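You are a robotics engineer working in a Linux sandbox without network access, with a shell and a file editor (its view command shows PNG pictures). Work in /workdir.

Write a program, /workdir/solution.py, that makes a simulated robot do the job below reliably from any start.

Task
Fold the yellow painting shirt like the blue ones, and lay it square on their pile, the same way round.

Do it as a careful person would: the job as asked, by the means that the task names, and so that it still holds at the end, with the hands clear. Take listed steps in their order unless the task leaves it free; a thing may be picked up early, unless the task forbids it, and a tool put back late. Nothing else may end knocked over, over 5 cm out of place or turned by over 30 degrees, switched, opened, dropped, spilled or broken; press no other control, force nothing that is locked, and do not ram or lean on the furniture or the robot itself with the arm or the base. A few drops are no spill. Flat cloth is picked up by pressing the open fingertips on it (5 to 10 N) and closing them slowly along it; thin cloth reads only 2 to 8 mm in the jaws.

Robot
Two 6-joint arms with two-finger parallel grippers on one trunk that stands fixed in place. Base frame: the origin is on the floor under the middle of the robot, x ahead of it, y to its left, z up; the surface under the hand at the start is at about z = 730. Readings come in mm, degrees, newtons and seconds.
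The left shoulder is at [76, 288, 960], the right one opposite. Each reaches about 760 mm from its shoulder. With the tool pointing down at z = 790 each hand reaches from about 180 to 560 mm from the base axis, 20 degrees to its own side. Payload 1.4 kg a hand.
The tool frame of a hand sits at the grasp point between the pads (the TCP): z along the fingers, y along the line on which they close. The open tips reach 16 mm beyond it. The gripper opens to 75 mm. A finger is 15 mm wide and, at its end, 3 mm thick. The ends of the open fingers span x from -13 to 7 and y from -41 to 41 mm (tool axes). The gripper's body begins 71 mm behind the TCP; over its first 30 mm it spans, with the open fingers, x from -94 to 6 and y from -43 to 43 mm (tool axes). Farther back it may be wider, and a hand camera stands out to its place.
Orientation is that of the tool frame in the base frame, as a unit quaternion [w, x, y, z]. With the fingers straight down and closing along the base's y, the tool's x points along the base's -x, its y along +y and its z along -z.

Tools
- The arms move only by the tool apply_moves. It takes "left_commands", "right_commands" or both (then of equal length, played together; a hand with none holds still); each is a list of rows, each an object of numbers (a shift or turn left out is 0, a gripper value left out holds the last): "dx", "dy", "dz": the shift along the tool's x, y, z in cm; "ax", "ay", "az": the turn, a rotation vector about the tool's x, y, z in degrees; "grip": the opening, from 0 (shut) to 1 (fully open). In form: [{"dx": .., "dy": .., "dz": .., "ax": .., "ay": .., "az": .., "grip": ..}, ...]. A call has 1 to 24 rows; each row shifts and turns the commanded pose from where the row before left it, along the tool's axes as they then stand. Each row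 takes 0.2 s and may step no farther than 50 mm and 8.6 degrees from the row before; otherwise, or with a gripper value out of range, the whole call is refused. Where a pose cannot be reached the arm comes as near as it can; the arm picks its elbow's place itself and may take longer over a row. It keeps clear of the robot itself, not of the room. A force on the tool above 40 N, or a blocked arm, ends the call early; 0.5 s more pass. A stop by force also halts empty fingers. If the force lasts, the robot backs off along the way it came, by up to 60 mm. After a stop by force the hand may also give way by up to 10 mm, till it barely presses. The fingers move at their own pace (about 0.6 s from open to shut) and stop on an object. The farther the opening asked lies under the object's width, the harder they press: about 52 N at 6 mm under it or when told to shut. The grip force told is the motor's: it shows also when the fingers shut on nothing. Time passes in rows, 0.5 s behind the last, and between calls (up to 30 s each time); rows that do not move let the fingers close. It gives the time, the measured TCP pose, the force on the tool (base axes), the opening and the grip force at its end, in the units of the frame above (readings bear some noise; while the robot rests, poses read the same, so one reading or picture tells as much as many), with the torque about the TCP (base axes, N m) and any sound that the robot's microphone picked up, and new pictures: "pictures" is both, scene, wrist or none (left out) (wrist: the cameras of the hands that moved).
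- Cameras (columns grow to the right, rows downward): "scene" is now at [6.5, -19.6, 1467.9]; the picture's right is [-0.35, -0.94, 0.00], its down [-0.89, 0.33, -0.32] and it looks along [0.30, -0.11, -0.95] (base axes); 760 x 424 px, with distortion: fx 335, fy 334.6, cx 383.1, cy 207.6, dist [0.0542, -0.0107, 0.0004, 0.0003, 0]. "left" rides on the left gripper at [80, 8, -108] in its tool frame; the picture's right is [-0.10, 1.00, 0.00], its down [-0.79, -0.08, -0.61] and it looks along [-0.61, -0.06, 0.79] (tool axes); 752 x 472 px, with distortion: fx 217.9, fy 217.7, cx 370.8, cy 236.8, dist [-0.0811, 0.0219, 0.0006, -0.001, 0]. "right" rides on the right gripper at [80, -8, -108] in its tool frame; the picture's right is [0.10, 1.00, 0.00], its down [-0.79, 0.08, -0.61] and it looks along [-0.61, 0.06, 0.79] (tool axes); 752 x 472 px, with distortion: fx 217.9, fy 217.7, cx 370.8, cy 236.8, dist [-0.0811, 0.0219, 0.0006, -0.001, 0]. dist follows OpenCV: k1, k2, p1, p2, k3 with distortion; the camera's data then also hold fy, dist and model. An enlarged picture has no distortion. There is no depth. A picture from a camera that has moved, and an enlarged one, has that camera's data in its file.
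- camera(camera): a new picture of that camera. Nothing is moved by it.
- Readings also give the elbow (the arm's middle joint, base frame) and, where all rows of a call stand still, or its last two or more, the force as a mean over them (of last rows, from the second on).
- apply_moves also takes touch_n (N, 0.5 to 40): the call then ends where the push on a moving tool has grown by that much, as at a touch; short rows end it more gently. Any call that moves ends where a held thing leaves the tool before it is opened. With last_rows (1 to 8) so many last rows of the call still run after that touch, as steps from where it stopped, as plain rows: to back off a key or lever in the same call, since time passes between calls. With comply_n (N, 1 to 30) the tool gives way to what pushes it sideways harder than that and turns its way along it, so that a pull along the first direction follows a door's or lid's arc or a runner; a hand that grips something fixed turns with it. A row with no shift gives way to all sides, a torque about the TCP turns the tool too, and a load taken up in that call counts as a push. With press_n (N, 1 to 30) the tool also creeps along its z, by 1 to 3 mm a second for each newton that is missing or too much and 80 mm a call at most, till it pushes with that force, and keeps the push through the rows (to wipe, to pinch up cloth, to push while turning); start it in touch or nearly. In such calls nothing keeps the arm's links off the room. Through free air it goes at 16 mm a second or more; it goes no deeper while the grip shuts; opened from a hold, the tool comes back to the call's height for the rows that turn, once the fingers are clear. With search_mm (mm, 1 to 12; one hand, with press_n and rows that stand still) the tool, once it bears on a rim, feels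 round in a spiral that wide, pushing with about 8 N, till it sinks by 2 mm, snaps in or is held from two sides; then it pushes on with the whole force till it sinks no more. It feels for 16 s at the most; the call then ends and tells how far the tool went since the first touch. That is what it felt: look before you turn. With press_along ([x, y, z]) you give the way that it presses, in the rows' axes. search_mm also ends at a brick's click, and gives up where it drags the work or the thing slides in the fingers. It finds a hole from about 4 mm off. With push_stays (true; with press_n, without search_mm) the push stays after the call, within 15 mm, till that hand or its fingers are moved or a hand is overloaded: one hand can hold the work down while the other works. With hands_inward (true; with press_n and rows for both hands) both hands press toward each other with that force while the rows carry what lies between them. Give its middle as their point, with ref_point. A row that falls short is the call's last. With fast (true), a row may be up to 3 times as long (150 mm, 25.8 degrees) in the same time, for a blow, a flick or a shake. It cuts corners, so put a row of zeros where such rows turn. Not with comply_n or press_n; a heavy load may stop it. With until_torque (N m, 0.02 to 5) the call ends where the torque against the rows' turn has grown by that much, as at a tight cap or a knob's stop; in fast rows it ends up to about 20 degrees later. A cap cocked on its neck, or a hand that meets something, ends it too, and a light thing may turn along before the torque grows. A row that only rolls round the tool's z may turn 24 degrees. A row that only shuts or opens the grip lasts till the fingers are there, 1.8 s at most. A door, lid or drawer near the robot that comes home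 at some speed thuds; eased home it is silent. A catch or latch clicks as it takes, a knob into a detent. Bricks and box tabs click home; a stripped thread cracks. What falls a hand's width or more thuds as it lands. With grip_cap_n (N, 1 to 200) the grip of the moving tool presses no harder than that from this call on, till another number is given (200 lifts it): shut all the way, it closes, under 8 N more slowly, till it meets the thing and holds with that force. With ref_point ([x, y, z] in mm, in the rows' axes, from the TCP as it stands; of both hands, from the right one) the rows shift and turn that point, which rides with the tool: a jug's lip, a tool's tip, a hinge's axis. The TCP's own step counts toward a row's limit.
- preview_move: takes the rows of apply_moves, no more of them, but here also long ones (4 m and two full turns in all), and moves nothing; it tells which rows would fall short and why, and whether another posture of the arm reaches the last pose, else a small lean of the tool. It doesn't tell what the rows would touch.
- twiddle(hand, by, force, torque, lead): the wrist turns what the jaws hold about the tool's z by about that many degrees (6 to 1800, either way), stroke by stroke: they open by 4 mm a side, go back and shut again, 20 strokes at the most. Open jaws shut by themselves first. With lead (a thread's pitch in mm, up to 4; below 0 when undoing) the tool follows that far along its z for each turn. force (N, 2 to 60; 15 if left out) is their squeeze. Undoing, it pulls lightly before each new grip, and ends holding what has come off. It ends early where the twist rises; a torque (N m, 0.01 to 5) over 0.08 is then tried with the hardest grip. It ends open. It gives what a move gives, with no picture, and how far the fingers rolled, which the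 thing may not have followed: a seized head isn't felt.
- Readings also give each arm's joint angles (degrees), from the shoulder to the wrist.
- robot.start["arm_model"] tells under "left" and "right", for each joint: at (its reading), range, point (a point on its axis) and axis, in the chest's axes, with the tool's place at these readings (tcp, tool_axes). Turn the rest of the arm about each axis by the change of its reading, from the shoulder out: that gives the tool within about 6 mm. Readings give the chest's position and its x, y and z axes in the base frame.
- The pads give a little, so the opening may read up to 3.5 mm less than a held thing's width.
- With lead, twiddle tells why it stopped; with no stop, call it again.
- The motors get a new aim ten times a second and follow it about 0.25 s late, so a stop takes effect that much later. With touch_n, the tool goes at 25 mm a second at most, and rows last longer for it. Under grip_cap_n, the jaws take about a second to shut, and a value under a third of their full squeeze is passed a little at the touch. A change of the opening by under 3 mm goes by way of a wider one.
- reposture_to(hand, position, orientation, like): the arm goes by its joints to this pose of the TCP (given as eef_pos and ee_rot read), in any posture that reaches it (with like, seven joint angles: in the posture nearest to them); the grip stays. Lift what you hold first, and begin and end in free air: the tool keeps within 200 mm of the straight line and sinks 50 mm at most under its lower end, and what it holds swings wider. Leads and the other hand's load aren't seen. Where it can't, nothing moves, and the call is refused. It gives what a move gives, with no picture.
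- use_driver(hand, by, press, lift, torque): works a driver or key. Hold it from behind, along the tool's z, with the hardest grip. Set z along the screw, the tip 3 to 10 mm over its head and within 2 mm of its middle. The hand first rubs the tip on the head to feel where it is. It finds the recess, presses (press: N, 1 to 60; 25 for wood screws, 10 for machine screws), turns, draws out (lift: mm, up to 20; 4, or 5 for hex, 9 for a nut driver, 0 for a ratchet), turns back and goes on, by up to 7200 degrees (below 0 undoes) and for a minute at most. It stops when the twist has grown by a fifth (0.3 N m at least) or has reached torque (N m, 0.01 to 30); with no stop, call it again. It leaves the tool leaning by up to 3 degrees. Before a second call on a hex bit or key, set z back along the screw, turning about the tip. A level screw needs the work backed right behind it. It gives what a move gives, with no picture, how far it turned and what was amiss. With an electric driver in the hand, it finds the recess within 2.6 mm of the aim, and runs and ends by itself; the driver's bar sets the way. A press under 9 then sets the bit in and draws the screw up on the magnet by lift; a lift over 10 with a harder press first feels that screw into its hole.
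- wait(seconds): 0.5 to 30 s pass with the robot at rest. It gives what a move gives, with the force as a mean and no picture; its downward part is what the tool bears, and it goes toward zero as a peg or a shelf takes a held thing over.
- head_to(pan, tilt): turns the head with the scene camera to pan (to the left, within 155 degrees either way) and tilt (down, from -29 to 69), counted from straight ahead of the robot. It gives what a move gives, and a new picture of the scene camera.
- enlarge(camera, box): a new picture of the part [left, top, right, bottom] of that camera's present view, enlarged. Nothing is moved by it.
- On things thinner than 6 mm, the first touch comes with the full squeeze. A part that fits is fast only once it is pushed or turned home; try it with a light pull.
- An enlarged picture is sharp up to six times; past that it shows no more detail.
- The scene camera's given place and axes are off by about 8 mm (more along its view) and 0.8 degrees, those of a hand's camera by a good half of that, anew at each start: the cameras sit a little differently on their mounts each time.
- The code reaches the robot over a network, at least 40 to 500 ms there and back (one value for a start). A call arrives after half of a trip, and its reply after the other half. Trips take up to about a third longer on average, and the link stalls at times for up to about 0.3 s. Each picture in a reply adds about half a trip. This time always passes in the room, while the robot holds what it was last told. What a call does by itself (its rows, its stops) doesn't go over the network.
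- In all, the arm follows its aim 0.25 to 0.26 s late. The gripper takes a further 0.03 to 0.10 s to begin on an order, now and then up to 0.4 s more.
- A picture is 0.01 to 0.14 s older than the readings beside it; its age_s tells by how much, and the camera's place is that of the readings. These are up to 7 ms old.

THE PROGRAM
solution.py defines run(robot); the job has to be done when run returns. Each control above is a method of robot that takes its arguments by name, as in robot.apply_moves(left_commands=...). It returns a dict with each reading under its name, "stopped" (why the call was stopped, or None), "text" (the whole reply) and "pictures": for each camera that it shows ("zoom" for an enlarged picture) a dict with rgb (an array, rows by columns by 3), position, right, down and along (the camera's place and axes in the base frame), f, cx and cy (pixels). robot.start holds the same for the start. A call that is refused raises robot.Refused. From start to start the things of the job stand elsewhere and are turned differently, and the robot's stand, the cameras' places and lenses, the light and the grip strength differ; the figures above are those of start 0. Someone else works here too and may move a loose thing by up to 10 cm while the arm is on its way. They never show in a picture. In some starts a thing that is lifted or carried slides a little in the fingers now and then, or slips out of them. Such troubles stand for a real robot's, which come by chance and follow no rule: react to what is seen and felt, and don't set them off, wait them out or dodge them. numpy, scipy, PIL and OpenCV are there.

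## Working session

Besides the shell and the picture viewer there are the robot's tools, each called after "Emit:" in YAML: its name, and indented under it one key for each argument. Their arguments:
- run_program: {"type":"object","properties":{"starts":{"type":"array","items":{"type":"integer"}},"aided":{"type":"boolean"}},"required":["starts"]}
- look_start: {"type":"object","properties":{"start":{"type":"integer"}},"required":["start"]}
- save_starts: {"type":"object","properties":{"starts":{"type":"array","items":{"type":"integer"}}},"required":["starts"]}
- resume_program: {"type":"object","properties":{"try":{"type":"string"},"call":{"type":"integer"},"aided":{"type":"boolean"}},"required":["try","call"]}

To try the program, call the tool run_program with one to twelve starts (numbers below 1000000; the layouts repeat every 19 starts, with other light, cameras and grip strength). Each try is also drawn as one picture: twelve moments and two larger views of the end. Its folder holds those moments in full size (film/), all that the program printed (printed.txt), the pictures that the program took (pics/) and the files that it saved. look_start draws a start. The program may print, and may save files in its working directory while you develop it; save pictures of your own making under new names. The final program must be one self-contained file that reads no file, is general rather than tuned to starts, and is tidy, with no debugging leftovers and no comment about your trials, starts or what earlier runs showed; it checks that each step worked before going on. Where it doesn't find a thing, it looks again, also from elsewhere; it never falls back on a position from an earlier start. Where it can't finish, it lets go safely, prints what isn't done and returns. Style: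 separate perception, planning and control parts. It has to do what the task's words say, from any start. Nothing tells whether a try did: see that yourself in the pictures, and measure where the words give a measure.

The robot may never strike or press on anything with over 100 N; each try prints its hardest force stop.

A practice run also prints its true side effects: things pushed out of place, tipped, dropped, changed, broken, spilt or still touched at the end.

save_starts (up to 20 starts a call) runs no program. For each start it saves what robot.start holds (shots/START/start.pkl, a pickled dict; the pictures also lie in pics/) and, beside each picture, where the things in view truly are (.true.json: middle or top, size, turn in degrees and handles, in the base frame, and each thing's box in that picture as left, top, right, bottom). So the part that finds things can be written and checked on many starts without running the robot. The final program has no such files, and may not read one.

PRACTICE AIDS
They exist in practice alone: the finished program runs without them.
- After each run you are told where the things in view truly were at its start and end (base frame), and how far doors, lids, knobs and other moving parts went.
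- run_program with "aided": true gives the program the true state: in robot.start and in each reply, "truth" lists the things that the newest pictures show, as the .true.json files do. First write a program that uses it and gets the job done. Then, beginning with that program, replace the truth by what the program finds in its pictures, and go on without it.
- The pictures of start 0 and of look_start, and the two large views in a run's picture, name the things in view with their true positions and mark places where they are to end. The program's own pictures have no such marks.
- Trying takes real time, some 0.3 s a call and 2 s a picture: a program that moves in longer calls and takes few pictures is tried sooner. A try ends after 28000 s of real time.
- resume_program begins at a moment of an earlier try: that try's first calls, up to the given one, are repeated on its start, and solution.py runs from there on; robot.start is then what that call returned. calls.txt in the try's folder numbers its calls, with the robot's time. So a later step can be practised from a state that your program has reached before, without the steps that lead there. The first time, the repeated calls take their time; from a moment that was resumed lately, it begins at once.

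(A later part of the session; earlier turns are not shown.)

View /workdir/pics/m.png

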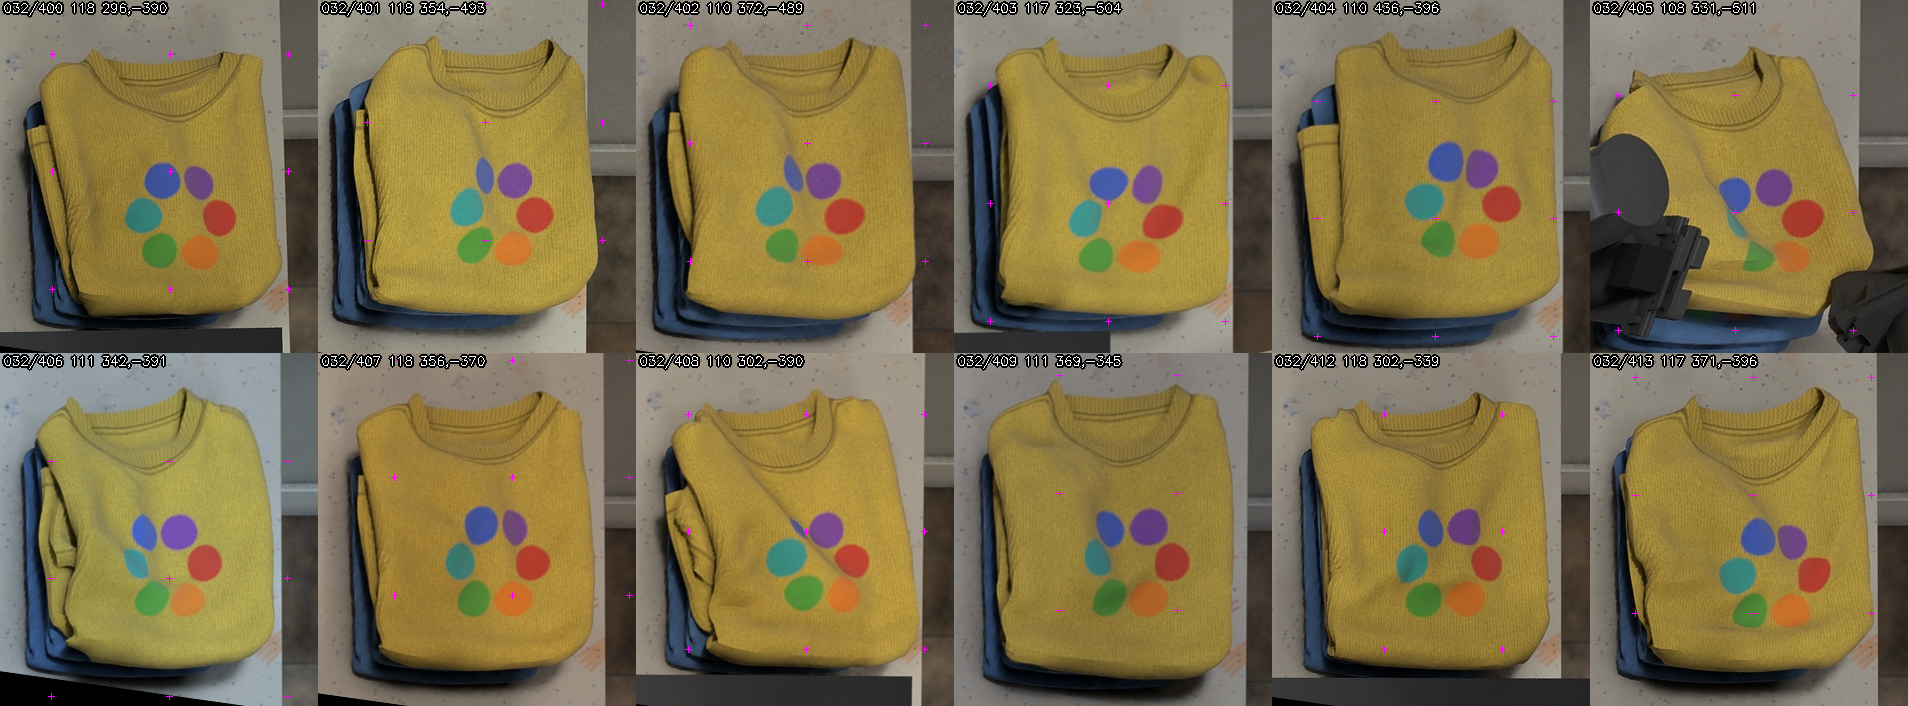

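```bash
cd /workdir && cmp solution.py dev/final_031.py; ls dev; cat solution.py | wc -l; tail -40 runs/032_start405/log.txt | cut -c1-260
```

```text
all.sh
build.sh
c22.py
cal.py
camerr.py
cr.py
dry.py
dry2.py
dryall.sh
dryflow.py
e1.py
e10.py
e2.py
e3.py
e4.py
e5.py
e6.py
e7.py
e8.py
e9.py
ed.py
f22.py
fin.py
final_031.py
g22.py
held.py
hv.py
ik.py
judge.py
kin.py
lib0.py
lv.py
m.py
mod.py
o.py
ov.py
p1.py
p2.py
p3.py
pc.py
pick.sh
plan0.py
re20.py
seen.py
selfc.py
selffit.py
st.py
sz.py
t1.py
t10.py
t11.py
t12.py
t2.py
t3.py
t4.py
t5.py
t6.py
t7.py
t8.py
t9.py
tail.py
tr.py
var.py
var21.py
vis.py
w.py
w.sh
z.py
1314
61 123s shut/pinch | l [ 391. -142.  763.] F[ 4. -7. -4.] w3.9
62 129s carry/fold_across | l [407.   6. 873.] F[ 2. -3. -0.] w3.9 | r [537. -27. 859.] F[-11.  -8.  -1.] w3.9
     side_edges [14.3 14.8]
     side_edges [-76.3 108.6]
     side_edges [-78.3  87.9]
     side_edges [-88.7  87.8]
64 132s carry/fold_across | l [423. 138. 779.] F[ 0. -1.  1.] w3.9 | r [550.  93. 759.] F[-4. -3.  3.] w3.9
65 133s settle/fold_across | l [424. 137. 778.] F[ 1. -0.  0.] w3.9 | r [553.  96. 757.] F[-6. -5.  2.] w3.9
HELD 67
68 136s let_go/fold_across | l [413. 182. 768.] F[-0. -1. -1.] w27.8 | r [572. 143. 753.] F[-9. -9.  2.] w28.1
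69 138s let_go/fold_across | l [392. 214. 855.] F[ 2. -1. -3.] w27.8 | r [574. 143. 845.] F[ 6.  4. -1.] w28.1
70 147s travel/park | l [256. 358. 979.] F[ 2. -1.  1.] w27.8 | r [ 163. -518.  980.] F[-2.  2. -0.] w28.1
     fit_rectangle Y [518.2  76.9] h94.6 220x188
     recognise_shirt ('folded', 40888)
_STATE= [[6.7, 8.8, -6.5], [[[-0.33, 0.1, 0.32, 1.64, 1.51, 1.62, 18.16, 0.48, -0.06], [2.1, 1.1, 2.0]], [[-0.82, -0.18, -0.16, -3.75, 0.82, 0.56, -9.99, -1.65, 1.46], [2.2, 5.3, -4.3]]]]
SURVEY 72 folded
     fit_rectangle B [ 301.5 -482.5] h-0.4 214x178
75 157s travel/take | l [427. -23. 823.] F[-2. -0.  2.] w45.8 | r [580. -20. 807.] F[-14.  -7.   0.] w46.0
     locate_hand [-6.   4.4 -0.5] [ 0.2  0.1 -0.9] q1.00
     locate_hand [-1.8 -2.  -1.6] [-0.1 -0.2  0.2] q0.92
78 160s touch/pinch | l [430. -27. 780.] F[ 1. -0.  2.] w45.8 | r [584. -16. 763.] F[ 0. -0.  2.] w46.0
79 162s touch/pinch | l [432. -26. 760.] F[-3.  1.  4.] w45.8 | r [588. -16. 745.] F[-11.  -6.   7.] w46.0
     miss [ 3.1 -1.8  7.1] [5.5 1.4 9. ] elbow 103.5 58.1
80 162s shut/pinch | l [431. -26. 759.] F[-3.  3.  6.] w45.8 | r [586. -14. 744.] F[-8. -4.  8.] w46.0
81 164s shut/pinch | l [434. -22. 759.] F[0. 0. 6.] w6.9 | r [583. -12. 745.] F[9. 3. 5.] w4.8
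82 166s shut/pinch | l [433. -25. 765.] F[ 4. -2. -2.] w6.9 | r [582. -14. 748.] F[ 5.  3. -1.] w4.8
     lies_elsewhere False area 26430 [ 1.5 10.6]
84 175s carry/stack | l [ 286. -365.  850.] F[-0.  7. -1.] w6.2 | r [ 406. -455.  828.] F[ 2. -0. -2.] w4.6
85 178s carry/stack | l [ 224. -403.  831.] F[-4. 14.  3.] w6.0 | r [ 238. -535.  805.] F[ 2.  4. -0.] w4.4
86 179s settle/stack | l [ 225. -402.  823.] F[-2.  3.  1.] w6.0 | r [ 235. -537.  805.] F[ 3.  4. -2.] w4.4
     fit_trailing [-8 10 10] n80 (array([ 320.5, -489.6]), np.float64(-0.4), 220, 188)
88 182s carry/square_up | l [ 221. -404.  824.] F[0. 1. 1.] w4.8 | r [ 216. -533.  796.] F[1. 0. 0.] w4.4
89 182s settle/square_up | l [ 222. -404.  820.] F[  4. -14.  -3.] w4.8 | r [ 214. -535.  795.] F[-1.  5.  0.] w4.4
HELD 91
92 184s let_go/stack | l [ 214. -397.  810.] F[-2.  5.  1.] w27.8 | r [ 204. -551.  797.] F[2. 2. 3.] w28.3
93 186s let_go/stack | l [ 216. -362.  842.] F[ 0.  1. -2.] w27.8 | r [ 179. -536.  839.] F[ 1. -1. -3.] w28.3
      > right hand out of reach, approached as far as the arm can: row 3 (row 3: the arm would meet the robot's body; short by 5.0 mm and 0.0 degrees)
TROUBLE a place was out of reach
94 190s travel/park | l [ 216. -353.  874.] F[  3. -10.  -2.] w27.8 | r [ 180. -538.  844.] F[-1.  0. -0.] w28.3
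      > right hand out of reach, approached as far as the arm can: row 1 (row 1: the arm would meet the robot's body; short by 38.0 mm and 1.0 degrees)
```

```bash
cd /workdir && sed -n 1,420p solution.py
```

```text
"""Fold the yellow shirt like the blue ones and lay it square on their pile.

The job takes four holds, each with both hands:
1. The shirt is lifted by its right fold line and laid out face down, that side on its back.
2. The other side is turned onto the back, which leaves a strip.
3. The shoulders are turned over onto the hem, which leaves a packet, collar and print on top.
4. The packet is taken by its fold and drawn onto the pile.
Before each hold the hands clear the view, and what is seen of the shirt decides what comes next.

Lengths are in mm and angles in degrees, in the base frame unless said otherwise.
"""
from contextlib import suppress
from dataclasses import dataclass, field, replace
from itertools import product

import cv2
import numpy as np
from scipy import ndimage
from scipy.optimize import least_squares
from scipy.spatial.transform import Rotation, Slerp

LEFT, RIGHT = "left", "right"
BOTH = (LEFT, RIGHT)

TABLE_Z = 730.0
CLOTH_Z = TABLE_Z + 2
PILE_TOP = TABLE_Z + 42

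# The plate that carries the arms, as two opposite corners.
PLATE = np.array([[-60.0, -400.0, 868.0], [160.0, 400.0, 893.0]])

# The left half of the shirt's cut: distance from the hem, distance from the middle line.
HALF_CUT = np.array([(0, 166.5), (264, 166.5), (248, 204), (340, 262), (400, 163),
                     (436, 70), (451, 54), (439, 32), (435, 0)])
SHIRT_CUT = np.vstack([HALF_CUT, HALF_CUT[-2::-1] * [1, -1]])


class Trouble(Exception):
    """A step did not come out as it should."""


# ======================================================================================
# Geometry
# ======================================================================================

def unit(angle):
    """The horizontal direction with this heading."""
    return np.array([np.cos(np.radians(angle)), np.sin(np.radians(angle))])


def heading_of(vector):
    return float(np.degrees(np.arctan2(vector[1], vector[0])))


def wrap(angle):
    return (angle + 180) % 360 - 180


def at(point, z):
    return np.array([point[0], point[1], z], float)


@dataclass
class Frame:
    """A place and a heading on the table; coordinates are (along, to the left)."""
    origin: np.ndarray
    heading: float

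    @property
    def axes(self):
        return np.array([unit(self.heading), unit(self.heading + 90)])

    def to_base(self, points):
        return self.origin + np.asarray(points, float) @ self.axes

    def to_own(self, points):
        return (np.asarray(points, float) - self.origin) @ self.axes.T


@dataclass
class Rectangle(Frame):
    """A frame in the middle of something oblong."""
    length: float
    width: float

    def beyond(self, points):
        """How far points lie outside the sides; below zero inside."""
        return (abs(self.to_own(points)) - [self.length / 2, self.width / 2]).max(-1)

    def surroundings(self, margin):
        half = np.array([self.length, self.width]) / 2 + margin
        return self.to_base(half * [(1, 1), (1, -1), (-1, -1), (-1, 1)])


TIP_IN_TOOL = np.array([-3.0, 0.0, 16.0])


@dataclass
class Pose:
    """The point between the fingertips, and the tool's axes as columns."""
    tip: np.ndarray
    axes: np.ndarray

    @property
    def tcp(self):
        return self.tip - self.axes @ TIP_IN_TOOL

    def raised(self, height):
        return Pose(self.tip + (0, 0, height), self.axes)

    def less(self, other):
        """The shift and the turn that lead from the other pose to this."""
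        return np.r_[self.tip - other.tip, Rotation.from_matrix(self.axes @ other.axes.T).as_rotvec(degrees=True)]


# ======================================================================================
# Perception
# ======================================================================================

YELLOW_HUE, BLUE_HUE = 23, 107
HUE_SPREAD = {YELLOW_HUE: 7, BLUE_HUE: 10}
HEM_STRETCH, CHEST_STRETCH = (12, 42), (300, 370)   # where widths are taken, from the hem


def white_balanced(rgb):
    """The picture without its colour cast, which is told by its greyest parts."""
    pixels = rgb[::4, ::4].reshape(-1, 3).astype(float)
    pixels = np.vstack([pixels[(pixels.max(1) > 60) & (pixels.max(1) < 250)], np.ones(3)])
    colours, grey = pixels / pixels.mean(1, keepdims=True), np.ones(3)
    for _ in range(3):
        distances = np.linalg.norm(colours - grey, axis=1)
        grey = np.median(colours[distances <= np.percentile(distances, 25)], 0)
    return np.ascontiguousarray(np.clip(rgb / np.clip(grey, 0.7, 1.35), 0, 255), np.uint8)


class View:
    """A picture together with its camera."""

    def __init__(self, picture):
        self.rgb = white_balanced(np.asarray(picture["rgb"]))
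        self.position = np.array(picture["position"], float)
        self.axes = np.array([picture[name] for name in ("right", "down", "along")], float)
        self.matrix = np.array([[picture["f"], 0, picture["cx"]],
                                [0, picture.get("fy", picture["f"]), picture["cy"]], [0, 0, 1]])
        self.distortion = np.array(picture.get("dist", np.zeros(5)), float)

    def rays(self, pixels):
        flat = cv2.undistortPointsIter(np.asarray(pixels, float).reshape(-1, 1, 2), self.matrix,
                                       self.distortion, None, None, (3, 50, 1e-8))[:, 0]
        rays = np.c_[flat, np.ones(len(flat))] @ self.axes
        return rays / np.linalg.norm(rays, axis=1, keepdims=True)

    def pixels(self, points):
        own = (np.asarray(points, float) - self.position) @ self.axes.T
        return cv2.projectPoints(own, np.zeros(3), np.zeros(3), self.matrix, self.distortion)[0][:, 0]

    def on_level(self, pixels, z):
        return hit_level(self.position, self.rays(pixels), z)

    def colour_edges(self, hue):
        """The closed edges, in pixels, of all cloth with this hue."""
        fine = cv2.resize(cv2.GaussianBlur(self.rgb, (3, 3), 0.6), None, fx=2, fy=2)
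        hsv = cv2.cvtColor(fine, cv2.COLOR_RGB2HSV).astype(np.int16)
        saturation = hsv[..., 1] * (abs(hsv[..., 0] - hue) <= HUE_SPREAD[hue]) * (hsv[..., 2] > 16)
        strong = saturation[(saturation > 80) & (hsv[..., 2] > 70)]
        limit = 0.58 * np.percentile(strong, 70) if len(strong) else 255
        mask = cv2.medianBlur((saturation > limit).astype(np.uint8), 5)
        contours = cv2.findContours(mask, cv2.RETR_LIST, cv2.CHAIN_APPROX_NONE)[0]
        return [contour[::2, 0] / 2 - 0.25 for contour in contours if len(contour) > 60]


def hit_level(position, rays, z):
    """Where rays from this position come down to the height z."""
    return position[:2] + rays[:, :2] * (z - position[2]) / np.minimum(rays[:, 2:], -0.02)


def hidden(position, points, balls):
    """Which points the plate, or any of the balls (x, y, z, radius), hides from this position."""
    lines = points - position
    with np.errstate(divide="ignore", invalid="ignore"):
        shares = (PLATE[:, None] + [[[-12]], [[12]]] - position) / lines
    behind_plate = np.maximum(shares.min(0).max(1), 0) < np.minimum(shares.max(0).min(1), 1)
    centres = balls[:, :3] - position
    share = np.clip(lines @ centres.T / (lines ** 2).sum(1, keepdims=True), 0, 1)
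    miss = np.linalg.norm(share[..., None] * lines[:, None] - centres, axis=2)
    return behind_plate | (miss < balls[:, 3]).any(1)


def area_of(outline):
    return cv2.contourArea(np.asarray(outline, np.float32))


class Shape:
    """Cloth of one hue seen from above: what all the outlines share, less the holes of the print.

    Its rim may lie at any of the heights; the print lies at the last of them.
    """

    MARGIN = 150

    def __init__(self, hue, heights, outlines, holes=()):
        self.hue, self.heights, self.holes = hue, heights, holes
        self.flat = np.ptp(heights) < 5
        self.corner = np.floor(outlines[0].min(0)) - self.MARGIN
        self.size = (np.ptp(outlines[0], axis=0) + 2 * self.MARGIN).astype(int)[::-1]
        self.grid = np.min([self.draw([outline]) for outline in outlines], 0)
        self.area = float(self.grid.sum())
        self.rim_field = self.distance_field(self.grid)
        self.print_field = self.distance_field(1 - self.draw(holes))
        rims = cv2.findContours(self.grid, cv2.RETR_EXTERNAL, cv2.CHAIN_APPROX_NONE)[0]
        self.outline = max(rims, key=len)[:, 0] + self.corner if rims else outlines[0]
        self.middle = self.outline.mean(0)

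    def draw(self, outlines):
        grid = np.zeros(self.size, np.uint8)
        if len(outlines):
            cv2.fillPoly(grid, [np.round(line - self.corner).astype(np.int32) for line in outlines], 1)
        return grid

    @staticmethod
    def distance_field(grid):
        outside = cv2.distanceTransform(1 - grid, cv2.DIST_L2, 5)
        inside = cv2.distanceTransform(grid, cv2.DIST_L2, 5)
        return cv2.GaussianBlur(np.clip(outside - inside, -400, 400), (0, 0), 1.0)

    def read(self, distances, points):
        return ndimage.map_coordinates(distances, (points - self.corner).T[::-1], output=float,
                                       order=1, mode="nearest")

    def beyond(self, points):
        """How far points lie outside the rim; below zero inside."""
        return self.read(self.rim_field, points)

    def miss(self, position, rays):
        """By how much rays miss the nearest edge of the colour, be it rim or print."""
        rim = np.min([self.beyond(hit_level(position, rays, z)) for z in self.heights], 0)
        dots = self.read(self.print_field, hit_level(position, rays, self.heights[-1]))
        return np.maximum(rim, dots)

    def open_rim(self, view, balls):
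        """The points of the rim where the cloth ends, rather than passes behind the robot."""
        rim = self.outline[::4]
        return rim[~hidden(view.position, np.c_[rim, np.full(len(rim), self.heights[0])], balls)]


def find_cloth(view, hue, heights):
    """The largest piece of cloth with this hue, or None."""
    edges = sorted(view.colour_edges(hue), key=area_of)
    if not edges or area_of(edges[-1]) < 800:
        return None
    rim = edges.pop()
    holes = [view.on_level(edge, heights[-1]) for edge in edges
             if cv2.pointPolygonTest(rim.astype(np.float32), edge.mean(0), True) > 12]
    return Shape(hue, heights, [view.on_level(rim, z) for z in heights],
                 [hole for hole in holes if area_of(hole) > 150])


def fit_cut(outline, rim):
    """Lay the shirt's cut over a rim. Gives the hem's frame, the scale and the share that fits."""
    if len(rim) < 50:
        return Frame(np.zeros(2), 0), 1.0, 0.0
    cut = Shape(YELLOW_HUE, (CLOTH_Z,), [outline])

    def misfit(x):
        return np.r_[cut.beyond(Frame(x[:2], x[2]).to_own(rim) / (1 + x[3] / 100)), [x[3]] * 5]

    fits = []
    for heading in range(-135, 181, 45):
        x = np.r_[rim.mean(0) - 240 * unit(heading), heading, 0]
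        for softness in (20, 2):
            fit = least_squares(misfit, x, loss="cauchy", f_scale=softness, max_nfev=30)
            x = fit.x
        fits.append(fit)
    fit = min(fits, key=lambda fit: fit.cost)
    return Frame(fit.x[:2], wrap(fit.x[2])), 1 + fit.x[3] / 100, float(np.mean(abs(fit.fun) < 6))


def fit_rectangle(shape, heading):
    """The rectangle along a shape's four sides, headed as near to this heading as may be."""
    body = cv2.morphologyEx(shape.grid, cv2.MORPH_OPEN, cv2.getStructuringElement(cv2.MORPH_ELLIPSE, (61, 61)))
    middle, _, turn = cv2.minAreaRect(cv2.findNonZero(body if body.any() else shape.grid))
    frame = Frame(shape.corner + middle, heading + (turn - heading + 45) % 90 - 45)

    def misfit(x):
        return Rectangle(x[:2], *x[2:]).beyond(shape.outline)

    x = np.r_[frame.origin, frame.heading, 2 * np.percentile(abs(frame.to_own(shape.outline)), 90, axis=0)]
    x = least_squares(misfit, x, loss="cauchy", f_scale=5).x
    return Rectangle(x[:2], *x[2:])


def collar_heading(shape):
    """Roughly where the collar of a folded shirt points: away from its print."""
    dots = np.average([hole.mean(0) for hole in shape.holes], 0, [area_of(hole) for hole in shape.holes])
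    return heading_of(shape.middle - dots)


def side_edges(rim, first, last):
    """Where a strip of cloth ends on either side, along this stretch; from its rim, in its own frame."""
    rim = rim[abs(rim[:, 1]) < 160]
    cuts = [rim[abs(rim[:, 0] - along) < 4, 1] for along in np.linspace(first, last, 7)]
    ends = [(cut.min(), cut.max()) for cut in cuts if len(cut)]
    return np.median(ends, 0) if len(ends) > 3 else None


@dataclass
class Hem:
    """Where the shirt ends, and its two side edges next to that, in a frame along the shirt."""
    end: float
    sides: np.ndarray


def find_hem(view, frame):
    """The yellow shirt's hem, which lies near the origin of this frame; None if it does not show."""
    edges = [edge for edge in view.colour_edges(YELLOW_HUE) if area_of(edge) > 150]
    if not edges:
        return None
    rim = frame.to_own(view.on_level(np.vstack(edges), CLOTH_Z + 4))
    ends, sides = side_edges(rim[:, ::-1], -54, 54), side_edges(rim, *HEM_STRETCH)
    return None if ends is None or sides is None else Hem(ends[0], sides)


def fit_trailing(guess, rim):
    """How a packet that is held by its near end trails, told by a part of its rim: along, to the left, and turned."""
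    def cost(along, left, turn):
        moved = replace(guess, origin=guess.to_base((along, left)), heading=guess.heading + turn)
        off_hands = left - 0.4 * guess.length * unit(turn)[1]
        return (np.log1p((moved.beyond(rim) / 8) ** 2).sum() / 3
                + (along / 8) ** 2 + (off_hands / 8) ** 2 + (turn / 6) ** 2)

    return np.array(min(product(range(-20, 21, 4), range(-26, 27, 2), range(-15, 16)), key=lambda way: cost(*way)))


OPEN, HALF_FOLDED, STRIP, PACKET, STACKED = "open", "folded on one side", "a strip", "folded", "on the pile"

FOLD_LINE = 96   # from the shirt's middle line

# How the stages look: the area they cover, their outline or size, and the heights of the cloth's rim.
LEAST_AREAS = {OPEN: 132e3, HALF_FOLDED: 86e3, STRIP: 60e3, PACKET: 24e3}
CUTS = {OPEN: SHIRT_CUT, HALF_FOLDED: np.vstack([[(0, FOLD_LINE - 4), (428, FOLD_LINE - 4)], SHIRT_CUT[5:]])}
SIZES = {STRIP: (425, 180), PACKET: (220, 185)}
RIM_HEIGHTS = {OPEN: (CLOTH_Z,), HALF_FOLDED: (CLOTH_Z, CLOTH_Z + 4), STRIP: (CLOTH_Z + 1, CLOTH_Z + 9),
               PACKET: (CLOTH_Z + 3, CLOTH_Z + 18), STACKED: (PILE_TOP + 3, PILE_TOP + 18)}
PILE_HEIGHTS = (TABLE_Z + 8, TABLE_Z + 22, PILE_TOP - 5)


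@dataclass
class Shirt:
    """The yellow shirt: how far it is folded, its shape, and its frame, which points to the collar."""
    stage: str
    shape: Shape
    frame: Frame
    view: View
    balls: np.ndarray
    scale: float = 1.0


def recognise_shirt(view, balls, pile):
    """The yellow shirt at one of its stages; None if it does not show, or has the shape of no stage."""
    seen = find_cloth(view, YELLOW_HUE, RIM_HEIGHTS[OPEN])
    stage = seen and next((stage for stage, area in LEAST_AREAS.items() if seen.area > area), None)
    if stage is None:
        return None
    if stage in CUTS:
        frame, scale, fitting = fit_cut(CUTS[stage], seen.open_rim(view, balls))
        outline = frame.to_base(SHIRT_CUT * scale) if stage == OPEN and fitting > 0.95 else seen.outline
        shape = Shape(YELLOW_HUE, RIM_HEIGHTS[stage], [outline], seen.holes)
        return Shirt(stage, shape, frame, view, balls, scale) if fitting > 0.35 else None
    shape = find_cloth(view, YELLOW_HUE, RIM_HEIGHTS[STACKED if pile.beyond(seen.middle) < 10 else stage])
    to_go = np.linalg.norm(shape.middle - pile.origin)
    on_its_way = np.interp(to_go, (0, 320), (pile.heading, 80))   # the packet turns on its way to the pile
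    frame = fit_rectangle(shape, -90 if stage == STRIP else on_its_way)
    if to_go < 45:
        return Shirt(STACKED, shape, frame, view, balls)
    misfit = abs(np.subtract(SIZES[stage], (frame.length, frame.width))).max()
    return Shirt(stage, shape, frame, view, balls) if misfit < 60 else None


PILE_ROUNDING = 10   # how much wider the pile is than its fitted outline, whose edges are rounded
EDGE_TOLERANCE, STICKING_TOLERANCE, COLLAR_POINTS = 25, 15, 15


def stacking_faults(shirt, pile):
    """In what ways the shirt on the pile falls short of lying neatly."""
    size = np.array([pile.length, pile.width + PILE_ROUNDING])
    packet, rim = shirt.frame, shirt.shape.outline
    corners = pile.to_own(packet.surroundings(0))
    by_collar = packet.to_own(rim)[:, 0] > packet.length / 2
    measures = {
        "its size differs from the pile's by": (abs(size - (packet.length, packet.width)).max(), EDGE_TOLERANCE),
        "an edge is off the pile's by": (abs(abs(corners) - size / 2).max(), EDGE_TOLERANCE),
        "a part sticks out by": ((packet.beyond(rim) - COLLAR_POINTS * by_collar).max(), STICKING_TOLERANCE)}
    faults = [f"{what} {amount:.0f} mm" for what, (amount, most) in measures.items() if amount > most]
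    if not shirt.shape.holes or abs(wrap(collar_heading(shirt.shape) - pile.heading)) > 60:
        faults.append("its print does not show where the pile's did")
    return faults


def lies_elsewhere(pile, view):
    """Whether the pile, of which the arms may hide much, shows outside its noted place."""
    blue = find_cloth(view, BLUE_HUE, PILE_HEIGHTS)
    return blue is not None and blue.area > 2000 and np.percentile(pile.beyond(blue.outline), 90) > 18


def camera_shift(view, read, opening):
    """How far a hand's camera sits from its stated place, in tool axes, told by the open fingertips."""
    tips = np.array([read.tcp + read.axes @ [4.4, side * (opening / 2 + 2.3), 16] for side in (-1, 1)])
    seen = []
    for column, row in view.pixels(tips).astype(int):
        patch = cv2.GaussianBlur(view.rgb[row - 30:row + 42, column - 38:column + 38].max(2), (3, 3), 0)
        finger, behind = np.percentile(patch, (4, 50))
        _, labels = cv2.connectedComponents((patch < finger + 0.35 * (behind - finger)).astype(np.uint8))
        rising = labels[-1][labels[-1] > 0]
        if not len(rising):
            return None
        rows, columns = np.nonzero(labels == np.bincount(rising).argmax())
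        if rows.min() == 0:
            return None
        seen.append([column - 38 + columns[rows <= rows.min() + 2].mean(), row - 30 + rows.min()])
    across = [np.eye(3) - np.outer(ray, ray) for ray in view.rays(seen)]
```

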